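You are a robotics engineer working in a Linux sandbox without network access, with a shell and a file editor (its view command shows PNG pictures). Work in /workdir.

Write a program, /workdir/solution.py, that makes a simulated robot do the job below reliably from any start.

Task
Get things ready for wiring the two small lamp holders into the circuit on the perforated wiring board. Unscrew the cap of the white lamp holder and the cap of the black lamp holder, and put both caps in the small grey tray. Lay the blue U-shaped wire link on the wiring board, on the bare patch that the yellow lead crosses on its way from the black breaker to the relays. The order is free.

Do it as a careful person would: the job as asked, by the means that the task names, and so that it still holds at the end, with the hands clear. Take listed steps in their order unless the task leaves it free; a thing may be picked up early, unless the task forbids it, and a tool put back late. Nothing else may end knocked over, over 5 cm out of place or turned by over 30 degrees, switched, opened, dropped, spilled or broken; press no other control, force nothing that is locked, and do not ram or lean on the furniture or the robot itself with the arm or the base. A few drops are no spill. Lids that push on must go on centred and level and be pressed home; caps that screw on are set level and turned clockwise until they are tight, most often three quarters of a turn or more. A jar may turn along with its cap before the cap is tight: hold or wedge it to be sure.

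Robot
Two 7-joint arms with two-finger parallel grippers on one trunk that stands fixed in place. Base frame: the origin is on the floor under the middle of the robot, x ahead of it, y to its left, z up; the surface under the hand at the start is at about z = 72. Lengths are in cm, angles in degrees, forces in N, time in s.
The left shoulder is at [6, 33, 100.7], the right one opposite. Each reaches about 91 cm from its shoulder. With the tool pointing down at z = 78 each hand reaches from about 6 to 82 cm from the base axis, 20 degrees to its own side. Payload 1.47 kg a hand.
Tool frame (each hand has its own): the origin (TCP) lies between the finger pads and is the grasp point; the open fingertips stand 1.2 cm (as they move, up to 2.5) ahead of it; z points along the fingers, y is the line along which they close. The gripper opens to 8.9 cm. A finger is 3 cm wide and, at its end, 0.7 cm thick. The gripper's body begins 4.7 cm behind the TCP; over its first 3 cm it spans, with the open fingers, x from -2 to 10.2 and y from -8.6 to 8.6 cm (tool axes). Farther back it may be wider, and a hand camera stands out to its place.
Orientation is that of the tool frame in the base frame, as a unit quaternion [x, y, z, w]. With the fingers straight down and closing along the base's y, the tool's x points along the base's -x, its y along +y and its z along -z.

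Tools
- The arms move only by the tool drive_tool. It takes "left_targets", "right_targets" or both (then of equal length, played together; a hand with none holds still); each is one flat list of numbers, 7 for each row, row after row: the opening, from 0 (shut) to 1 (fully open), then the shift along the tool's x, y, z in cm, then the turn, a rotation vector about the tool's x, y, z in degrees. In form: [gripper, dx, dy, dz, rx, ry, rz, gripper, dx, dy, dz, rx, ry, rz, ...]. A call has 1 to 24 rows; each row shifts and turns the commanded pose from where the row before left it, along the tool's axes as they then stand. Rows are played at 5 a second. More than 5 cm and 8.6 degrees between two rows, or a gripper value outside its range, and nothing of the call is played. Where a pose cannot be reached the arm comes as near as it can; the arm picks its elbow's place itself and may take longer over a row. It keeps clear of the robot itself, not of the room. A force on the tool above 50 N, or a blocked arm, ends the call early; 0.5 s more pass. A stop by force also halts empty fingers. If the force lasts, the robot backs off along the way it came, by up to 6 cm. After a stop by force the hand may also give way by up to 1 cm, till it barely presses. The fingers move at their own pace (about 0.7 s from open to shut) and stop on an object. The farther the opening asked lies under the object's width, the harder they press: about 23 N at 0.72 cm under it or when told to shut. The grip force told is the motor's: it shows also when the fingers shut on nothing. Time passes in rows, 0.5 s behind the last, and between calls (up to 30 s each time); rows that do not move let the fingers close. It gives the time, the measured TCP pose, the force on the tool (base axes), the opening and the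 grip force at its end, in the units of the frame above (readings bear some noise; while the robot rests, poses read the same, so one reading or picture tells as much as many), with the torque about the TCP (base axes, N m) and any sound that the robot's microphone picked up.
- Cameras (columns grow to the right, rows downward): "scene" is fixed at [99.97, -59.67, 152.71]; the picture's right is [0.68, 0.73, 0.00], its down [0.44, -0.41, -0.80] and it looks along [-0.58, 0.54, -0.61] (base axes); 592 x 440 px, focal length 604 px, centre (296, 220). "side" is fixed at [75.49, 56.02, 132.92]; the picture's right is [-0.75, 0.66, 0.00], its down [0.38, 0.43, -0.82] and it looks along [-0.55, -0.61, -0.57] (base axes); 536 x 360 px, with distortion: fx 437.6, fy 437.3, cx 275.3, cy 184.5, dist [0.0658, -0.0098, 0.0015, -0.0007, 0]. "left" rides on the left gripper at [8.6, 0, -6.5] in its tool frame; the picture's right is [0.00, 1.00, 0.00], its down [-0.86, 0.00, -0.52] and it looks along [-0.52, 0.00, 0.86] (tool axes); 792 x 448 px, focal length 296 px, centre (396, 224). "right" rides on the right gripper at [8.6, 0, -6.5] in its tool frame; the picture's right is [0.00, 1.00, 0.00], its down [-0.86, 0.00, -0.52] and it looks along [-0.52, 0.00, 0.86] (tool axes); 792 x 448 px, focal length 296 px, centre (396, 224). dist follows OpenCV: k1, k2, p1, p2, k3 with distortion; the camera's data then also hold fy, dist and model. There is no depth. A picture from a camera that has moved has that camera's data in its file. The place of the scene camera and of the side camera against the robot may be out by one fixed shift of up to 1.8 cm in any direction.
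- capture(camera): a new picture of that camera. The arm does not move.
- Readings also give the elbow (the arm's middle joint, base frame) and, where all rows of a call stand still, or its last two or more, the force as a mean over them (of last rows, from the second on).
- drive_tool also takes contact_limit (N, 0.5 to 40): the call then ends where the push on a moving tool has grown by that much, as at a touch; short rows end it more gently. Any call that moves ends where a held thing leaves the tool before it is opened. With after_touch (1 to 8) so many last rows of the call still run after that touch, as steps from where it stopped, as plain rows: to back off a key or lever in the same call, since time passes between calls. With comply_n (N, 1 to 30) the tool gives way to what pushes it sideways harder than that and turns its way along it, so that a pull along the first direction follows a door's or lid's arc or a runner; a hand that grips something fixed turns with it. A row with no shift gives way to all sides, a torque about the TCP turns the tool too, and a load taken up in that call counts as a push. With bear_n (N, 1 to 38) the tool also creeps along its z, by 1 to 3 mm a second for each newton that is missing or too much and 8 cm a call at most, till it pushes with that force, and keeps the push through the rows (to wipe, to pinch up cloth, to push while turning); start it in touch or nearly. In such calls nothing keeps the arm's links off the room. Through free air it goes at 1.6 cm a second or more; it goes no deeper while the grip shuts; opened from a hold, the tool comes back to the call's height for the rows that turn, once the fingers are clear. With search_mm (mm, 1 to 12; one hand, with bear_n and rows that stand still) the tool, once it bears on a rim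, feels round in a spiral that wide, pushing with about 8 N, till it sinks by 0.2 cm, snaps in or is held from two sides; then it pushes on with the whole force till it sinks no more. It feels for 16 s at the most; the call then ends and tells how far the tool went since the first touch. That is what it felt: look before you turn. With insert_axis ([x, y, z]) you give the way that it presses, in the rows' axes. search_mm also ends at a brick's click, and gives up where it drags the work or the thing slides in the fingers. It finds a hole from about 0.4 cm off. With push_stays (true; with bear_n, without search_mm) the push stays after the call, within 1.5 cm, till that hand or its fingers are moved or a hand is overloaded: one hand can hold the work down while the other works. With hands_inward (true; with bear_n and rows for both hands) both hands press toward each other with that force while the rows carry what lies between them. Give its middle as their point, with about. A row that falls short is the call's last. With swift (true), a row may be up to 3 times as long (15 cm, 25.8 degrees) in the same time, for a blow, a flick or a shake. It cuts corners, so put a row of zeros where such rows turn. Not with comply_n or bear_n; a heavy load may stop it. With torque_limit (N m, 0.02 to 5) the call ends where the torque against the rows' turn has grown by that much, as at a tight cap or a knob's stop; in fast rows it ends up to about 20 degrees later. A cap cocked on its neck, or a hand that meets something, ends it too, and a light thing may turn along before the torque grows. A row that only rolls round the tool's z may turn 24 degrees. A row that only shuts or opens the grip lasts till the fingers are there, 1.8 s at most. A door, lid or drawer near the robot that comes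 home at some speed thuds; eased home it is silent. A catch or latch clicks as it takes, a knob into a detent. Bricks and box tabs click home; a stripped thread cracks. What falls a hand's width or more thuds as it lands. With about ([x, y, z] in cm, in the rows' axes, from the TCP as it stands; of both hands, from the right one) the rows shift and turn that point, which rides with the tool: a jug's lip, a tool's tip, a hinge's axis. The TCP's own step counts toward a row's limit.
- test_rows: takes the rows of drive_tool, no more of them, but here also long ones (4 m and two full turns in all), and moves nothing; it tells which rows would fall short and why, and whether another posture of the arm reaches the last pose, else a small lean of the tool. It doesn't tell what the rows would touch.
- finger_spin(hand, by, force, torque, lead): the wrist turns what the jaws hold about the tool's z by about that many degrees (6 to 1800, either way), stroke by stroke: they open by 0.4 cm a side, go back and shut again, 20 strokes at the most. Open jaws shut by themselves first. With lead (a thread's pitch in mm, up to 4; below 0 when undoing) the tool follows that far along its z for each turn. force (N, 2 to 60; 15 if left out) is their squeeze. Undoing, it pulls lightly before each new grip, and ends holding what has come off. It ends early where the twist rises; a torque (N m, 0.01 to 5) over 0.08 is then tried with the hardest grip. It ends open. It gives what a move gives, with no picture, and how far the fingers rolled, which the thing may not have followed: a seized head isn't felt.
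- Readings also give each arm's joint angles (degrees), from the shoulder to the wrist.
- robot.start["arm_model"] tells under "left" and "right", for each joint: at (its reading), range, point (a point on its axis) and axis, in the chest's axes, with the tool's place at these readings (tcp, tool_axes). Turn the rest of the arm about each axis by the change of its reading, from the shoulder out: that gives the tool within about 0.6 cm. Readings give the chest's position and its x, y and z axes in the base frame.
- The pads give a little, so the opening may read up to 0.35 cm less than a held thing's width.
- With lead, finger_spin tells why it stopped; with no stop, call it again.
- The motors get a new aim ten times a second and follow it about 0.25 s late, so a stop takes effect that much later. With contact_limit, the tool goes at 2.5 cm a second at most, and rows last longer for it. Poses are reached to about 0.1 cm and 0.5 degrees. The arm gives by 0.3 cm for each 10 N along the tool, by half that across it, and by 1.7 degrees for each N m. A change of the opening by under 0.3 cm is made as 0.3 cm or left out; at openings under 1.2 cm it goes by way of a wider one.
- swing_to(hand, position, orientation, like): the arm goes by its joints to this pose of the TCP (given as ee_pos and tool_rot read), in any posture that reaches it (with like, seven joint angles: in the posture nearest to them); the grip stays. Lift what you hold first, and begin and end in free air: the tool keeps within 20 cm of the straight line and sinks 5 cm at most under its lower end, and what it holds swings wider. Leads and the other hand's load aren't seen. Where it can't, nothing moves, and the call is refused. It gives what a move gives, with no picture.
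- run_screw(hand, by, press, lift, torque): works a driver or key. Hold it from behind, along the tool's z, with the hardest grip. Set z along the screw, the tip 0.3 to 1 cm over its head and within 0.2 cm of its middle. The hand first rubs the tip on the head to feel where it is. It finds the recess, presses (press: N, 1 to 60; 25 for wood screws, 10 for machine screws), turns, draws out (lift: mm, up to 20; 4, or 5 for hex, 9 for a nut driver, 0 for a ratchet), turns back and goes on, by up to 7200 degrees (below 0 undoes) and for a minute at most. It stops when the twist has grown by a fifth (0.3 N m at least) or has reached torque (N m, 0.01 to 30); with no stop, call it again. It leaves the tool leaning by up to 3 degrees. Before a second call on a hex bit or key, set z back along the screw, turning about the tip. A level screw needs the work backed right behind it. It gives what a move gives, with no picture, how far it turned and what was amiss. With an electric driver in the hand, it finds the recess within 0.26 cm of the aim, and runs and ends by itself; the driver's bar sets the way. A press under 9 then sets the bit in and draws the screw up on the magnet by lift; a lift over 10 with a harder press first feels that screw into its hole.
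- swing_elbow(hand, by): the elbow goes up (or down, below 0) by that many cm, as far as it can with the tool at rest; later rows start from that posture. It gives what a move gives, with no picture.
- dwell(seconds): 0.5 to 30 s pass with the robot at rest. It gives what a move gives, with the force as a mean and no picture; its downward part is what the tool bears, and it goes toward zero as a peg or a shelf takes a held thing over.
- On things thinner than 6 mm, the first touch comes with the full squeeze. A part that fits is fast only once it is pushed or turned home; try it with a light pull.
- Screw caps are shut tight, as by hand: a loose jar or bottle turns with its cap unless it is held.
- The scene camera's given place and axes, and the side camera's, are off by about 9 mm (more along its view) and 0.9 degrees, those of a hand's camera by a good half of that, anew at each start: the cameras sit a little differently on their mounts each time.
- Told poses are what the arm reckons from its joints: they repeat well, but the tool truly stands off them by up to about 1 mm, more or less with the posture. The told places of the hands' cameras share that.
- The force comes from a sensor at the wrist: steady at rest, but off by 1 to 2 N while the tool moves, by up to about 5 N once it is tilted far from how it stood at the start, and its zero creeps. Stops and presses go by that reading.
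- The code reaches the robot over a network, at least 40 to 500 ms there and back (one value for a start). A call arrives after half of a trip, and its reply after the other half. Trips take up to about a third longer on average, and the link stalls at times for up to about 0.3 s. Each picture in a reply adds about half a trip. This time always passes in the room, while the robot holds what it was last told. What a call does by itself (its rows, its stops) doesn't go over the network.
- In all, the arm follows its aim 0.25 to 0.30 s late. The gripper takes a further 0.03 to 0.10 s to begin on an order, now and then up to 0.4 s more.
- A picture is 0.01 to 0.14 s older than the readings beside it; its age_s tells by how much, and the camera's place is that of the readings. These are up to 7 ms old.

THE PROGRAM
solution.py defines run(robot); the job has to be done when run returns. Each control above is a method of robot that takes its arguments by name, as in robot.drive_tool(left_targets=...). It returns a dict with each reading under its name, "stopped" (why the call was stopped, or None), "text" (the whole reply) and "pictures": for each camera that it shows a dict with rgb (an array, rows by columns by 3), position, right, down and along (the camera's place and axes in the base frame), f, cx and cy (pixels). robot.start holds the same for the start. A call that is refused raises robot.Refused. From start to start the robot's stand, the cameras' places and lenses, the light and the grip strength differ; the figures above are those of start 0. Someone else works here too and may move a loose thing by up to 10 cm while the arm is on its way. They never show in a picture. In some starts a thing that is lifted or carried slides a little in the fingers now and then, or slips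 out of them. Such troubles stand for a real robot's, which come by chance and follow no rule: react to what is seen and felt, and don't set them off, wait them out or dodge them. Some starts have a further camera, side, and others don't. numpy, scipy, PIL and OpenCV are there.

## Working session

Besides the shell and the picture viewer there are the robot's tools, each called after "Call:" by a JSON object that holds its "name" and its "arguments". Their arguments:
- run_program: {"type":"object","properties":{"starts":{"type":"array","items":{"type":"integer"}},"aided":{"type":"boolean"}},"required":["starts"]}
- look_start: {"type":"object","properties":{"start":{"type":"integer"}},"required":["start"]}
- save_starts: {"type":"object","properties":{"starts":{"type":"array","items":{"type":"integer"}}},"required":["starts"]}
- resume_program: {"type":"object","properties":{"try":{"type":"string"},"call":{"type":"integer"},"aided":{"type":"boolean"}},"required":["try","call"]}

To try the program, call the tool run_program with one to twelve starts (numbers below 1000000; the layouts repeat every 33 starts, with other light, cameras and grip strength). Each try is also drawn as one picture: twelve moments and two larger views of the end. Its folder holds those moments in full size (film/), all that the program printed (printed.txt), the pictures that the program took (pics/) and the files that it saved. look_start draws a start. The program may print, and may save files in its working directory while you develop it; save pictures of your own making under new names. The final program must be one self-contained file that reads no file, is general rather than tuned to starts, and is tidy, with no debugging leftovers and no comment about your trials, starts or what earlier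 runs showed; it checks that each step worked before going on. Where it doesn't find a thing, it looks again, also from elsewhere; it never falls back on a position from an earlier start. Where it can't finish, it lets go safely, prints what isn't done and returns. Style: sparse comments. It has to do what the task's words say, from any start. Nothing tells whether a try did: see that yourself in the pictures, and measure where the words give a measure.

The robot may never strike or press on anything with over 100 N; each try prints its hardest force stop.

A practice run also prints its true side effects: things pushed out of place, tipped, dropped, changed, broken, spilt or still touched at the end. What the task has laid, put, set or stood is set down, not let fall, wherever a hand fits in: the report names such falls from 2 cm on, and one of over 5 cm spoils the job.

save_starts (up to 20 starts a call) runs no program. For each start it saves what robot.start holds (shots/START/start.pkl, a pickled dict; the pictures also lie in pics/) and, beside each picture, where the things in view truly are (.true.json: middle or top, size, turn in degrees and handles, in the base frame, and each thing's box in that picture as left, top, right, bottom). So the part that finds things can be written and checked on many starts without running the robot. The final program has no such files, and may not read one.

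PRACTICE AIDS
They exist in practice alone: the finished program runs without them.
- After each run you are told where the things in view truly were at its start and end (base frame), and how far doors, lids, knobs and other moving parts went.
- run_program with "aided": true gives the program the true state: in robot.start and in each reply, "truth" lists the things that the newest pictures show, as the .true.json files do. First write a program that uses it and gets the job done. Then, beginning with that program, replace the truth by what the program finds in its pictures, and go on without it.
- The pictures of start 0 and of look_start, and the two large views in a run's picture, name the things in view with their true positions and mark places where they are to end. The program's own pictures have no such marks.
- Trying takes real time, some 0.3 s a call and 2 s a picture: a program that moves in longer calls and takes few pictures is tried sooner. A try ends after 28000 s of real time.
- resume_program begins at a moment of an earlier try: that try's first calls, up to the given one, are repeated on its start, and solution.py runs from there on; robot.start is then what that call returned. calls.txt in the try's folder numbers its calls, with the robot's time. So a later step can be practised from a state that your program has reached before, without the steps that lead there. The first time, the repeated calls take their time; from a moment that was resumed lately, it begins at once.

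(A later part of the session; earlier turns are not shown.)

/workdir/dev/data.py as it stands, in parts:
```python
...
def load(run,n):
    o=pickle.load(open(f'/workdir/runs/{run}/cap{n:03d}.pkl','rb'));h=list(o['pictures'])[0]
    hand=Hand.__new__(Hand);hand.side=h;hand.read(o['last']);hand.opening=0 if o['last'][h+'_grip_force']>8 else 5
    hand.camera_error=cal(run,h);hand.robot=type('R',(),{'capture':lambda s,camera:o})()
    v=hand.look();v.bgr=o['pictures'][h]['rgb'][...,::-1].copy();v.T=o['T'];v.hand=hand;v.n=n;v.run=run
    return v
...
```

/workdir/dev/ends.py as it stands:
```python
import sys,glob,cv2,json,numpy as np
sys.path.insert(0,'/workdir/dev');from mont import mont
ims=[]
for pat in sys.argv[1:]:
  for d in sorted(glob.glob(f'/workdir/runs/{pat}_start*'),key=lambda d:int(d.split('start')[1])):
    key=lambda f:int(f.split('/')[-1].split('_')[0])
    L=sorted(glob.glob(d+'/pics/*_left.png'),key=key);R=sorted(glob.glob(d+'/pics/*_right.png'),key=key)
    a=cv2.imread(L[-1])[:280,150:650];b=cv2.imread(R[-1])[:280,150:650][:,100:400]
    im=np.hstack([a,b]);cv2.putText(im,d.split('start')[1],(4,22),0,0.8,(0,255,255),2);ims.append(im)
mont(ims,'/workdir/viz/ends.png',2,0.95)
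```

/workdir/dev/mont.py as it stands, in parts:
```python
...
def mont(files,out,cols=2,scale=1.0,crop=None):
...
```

```bash
cd /workdir && python3 dev/ends.py 027; cat > /tmp/seq.py <<'E'
import sys,glob,cv2,json,numpy as np
sys.path.insert(0,'/workdir/dev');from mont import mont
d='/workdir/runs/'+sys.argv[1];key=lambda f:int(f.split('/')[-1].split('_')[0])
for f in sorted(glob.glob(d+'/pics/*.json'),key=key):
    j=json.load(open(f));print(f.split('/')[-1][:-5],np.round(j['position'],1),end='; ')
E
python3 /tmp/seq.py 027_start8830; echo; echo; python3 /tmp/seq.py 027_start687201
```

```text
000_left [ 32.1  22.1 114.5]; 000_scene [ 82.6  22.5 147. ]; 000_side [ 91.6 -25.6 183.8]; 000_right [ 36.  -12.5 105.5]; 009_left [ 52.6  12.2 106.4]; 016_right [ 52.6 -20.  106.4]; 020_right [ 54.8 -27.1 106.5]; 027_left [ 52.6  12.  106.4]; 032_left [ 43.2   3.4 106.4]; 039_right [40.8  3.  88.4]; 057_right [ 54.8 -27.  106.3]; 062_right [ 59.4 -12.2 106.4]; 067_right [44.5 -2.9 88.4]; 083_right [ 54.8 -27.  106.4]; 088_right [ 59.3 -19.6 106.4]; 094_left [ 48.9  12.8 106.5]; 099_left [44.9 13.3 94.5]; 103_left [ 55.6   0.5 106.5]; 108_left [53.7  0.4 88.4]; 111_left [36.8 -2.6 88.4]; 186_left [47.2 -4.  86.1]; 194_left [ 49.   13.2 106.5]; 198_left [44.7 13.4 94.5]; 204_left [33.4  8.8 92.5]; 206_left [48.3  8.9 92.5]; 208_left [40.6 21.8 92.5]; 215_left [33.1  6.6 92.5]; 217_left [48.1  5.9 92.5]; 219_left [41.2 19.2 92.5]; 229_left [49.3 13.4 84.8]; 238_left [ 48.8  13.4 106.4]; 242_left [44.8 13.3 94.5]; 246_left [ 48.8  13.2 106.4]; 251_left [44.8 13.3 94.5]; 255_left [ 50.9  25.1 106.5]; 259_left [48.9 25.3 88.5]; 262_left [32.2 22.4 88.4]; 350_left [40.9 29.6 86.2]; 354_left [49.3 13.3 86.2]; 363_left [ 48.7  13.3 106.5]; 367_left [44.8 13.3 94.5]; 375_right [ 54.8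 -27.1 106.4]; 379_right [ 59.6 -19.2 106.4]; 384_left [ 48.9  12.7 106.5]; 388_left [44.9 13.3 94.4]; 393_left [ 48.8  13.2 106.5]; 397_left [44.9 13.3 94.5]; 

000_left [ 35.9  29.3 107.3]; 000_scene [-13.9  39.8 149.5]; 000_side [ 83.4  13.1 149.3]; 000_right [ 29.  -10.9 116.2]; 008_left [ 52.5  12.  106.5]; 014_right [ 52.7 -19.9 106.4]; 021_left [ 52.5  11.9 106.5]; 025_left [ 42.2   7.9 106.5]; 032_right [40.1  7.8 88.5]; 050_right [ 54.  -22.1 106.5]; 055_right [ 58.4 -14.6 106.3]; 060_right [47.2 -3.6 90. ]; 074_right [ 54.  -21.7 106.4]; 079_right [ 58.6 -13.8 106.4]; 085_left [ 48.1  18.5 106.6]; 090_left [44.  17.9 94.6]; 094_left [ 54.8   4.9 106.6]; 099_left [52.9  5.  88.4]; 102_left [36.2  2.  88.4]; 190_left [47.2  1.2 86.1]; 193_left [48.4 17.8 86.2]; 203_left [ 48.3  18.  106.4]; 207_left [44.  17.9 94.5]; 211_left [ 48.1  17.9 106.4]; 216_left [44.  17.9 94.5]; 220_left [ 50.   29.7 106.5]; 224_left [48.1 29.8 88.5]; 227_left [31.7 27.  88.6]; 325_left [40.6 34.4 86.1]; 329_left [48.4 17.8 86.2]; 338_left [ 48.3  17.9 106.5]; 342_left [44.  17.8 94.5]; 350_right [ 54.3 -21.7 106.4]; 354_right [ 57.  -13.  106.4]; 359_left [ 48.2  18.2 106.5]; 363_left [44.1 17.9 94.4]; 368_left [ 48.1  17.8 106.4]; 372_left [44.1 17.8 94.4]; 
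```

View /workdir/viz/ends.png

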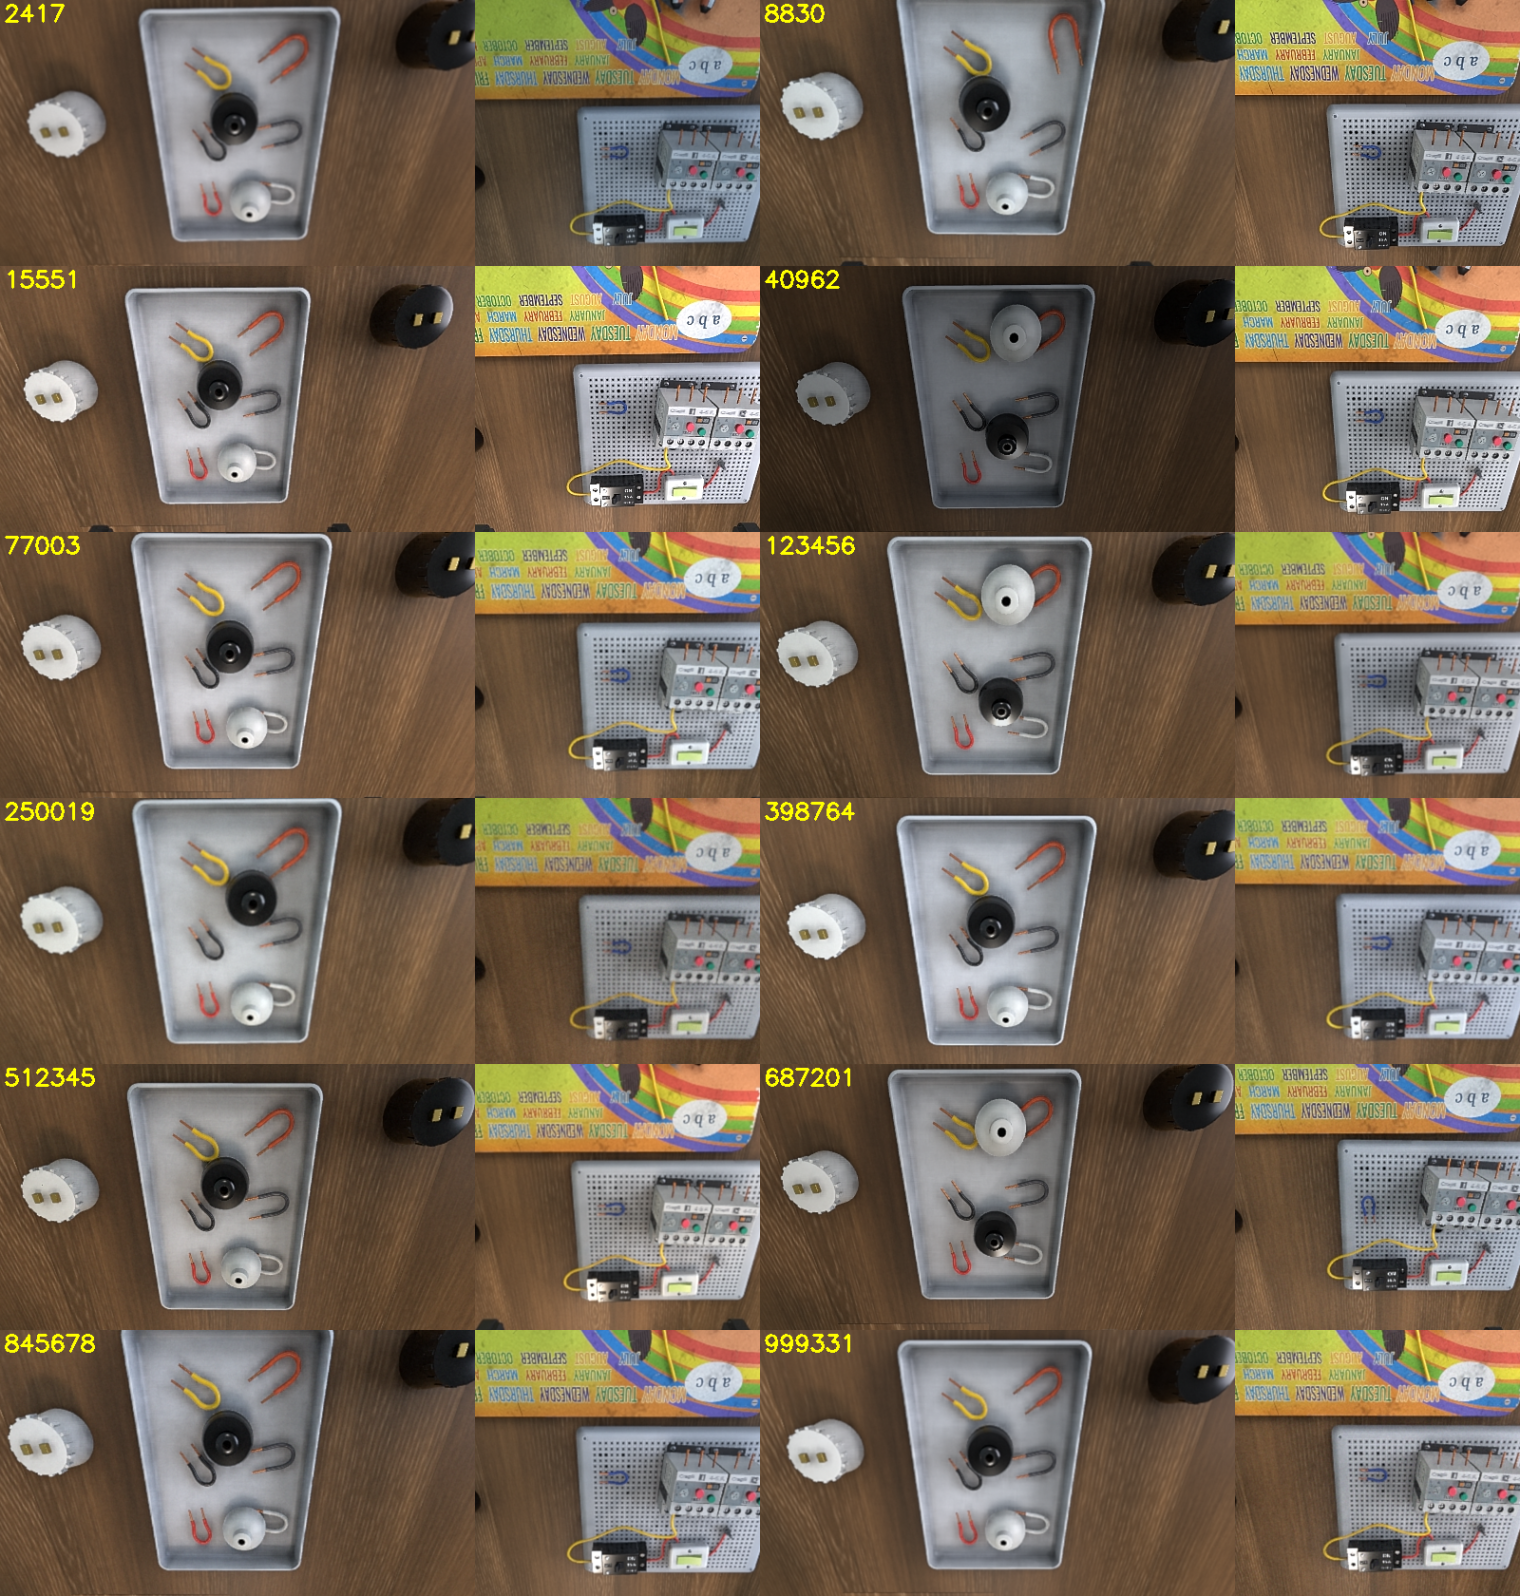

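```bash
cd /workdir && python3 - <<'E'
import sys;sys.path.insert(0,'dev');from mont import mont
a='runs/027_start8830/pics/';b='runs/027_start687201/pics/'
mont([a+'099_left.png',a+'198_left.png',a+'242_left.png',b+'055_right.png',b+'060_right.png',b+'079_right.png'],'viz/t1.png',3,1.0,(130,0,660,340))
E
sed -n 34,62p runs/027_start687201/calls.txt | tr '\n' ';'
```

```text
34 63.7 s drive_tool;35 65.8 s drive_tool;36 66.6 s drive_tool;37 69.8 s drive_tool;38 70.6 s drive_tool;39 70.7 s capture;40 73.2 s drive_tool;41 74.5 s drive_tool;42 75.3 s drive_tool;43 75.4 s capture;44 77.2 s drive_tool;45 80.2 s drive_tool;46 81.3 s drive_tool;47 81.4 s capture;48 82.4 s drive_tool;49 85.5 s drive_tool;50 87.9 s drive_tool;51 89.1 s drive_tool;52 90.2 s drive_tool;53 91.3 s drive_tool;54 92.5 s drive_tool;55 93.9 s drive_tool;56 94.7 s drive_tool;57 97.8 s drive_tool;58 98.6 s drive_tool;59 98.7 s capture;60 100.4 s drive_tool;61 101.8 s drive_tool;62 102.6 s drive_tool;
```

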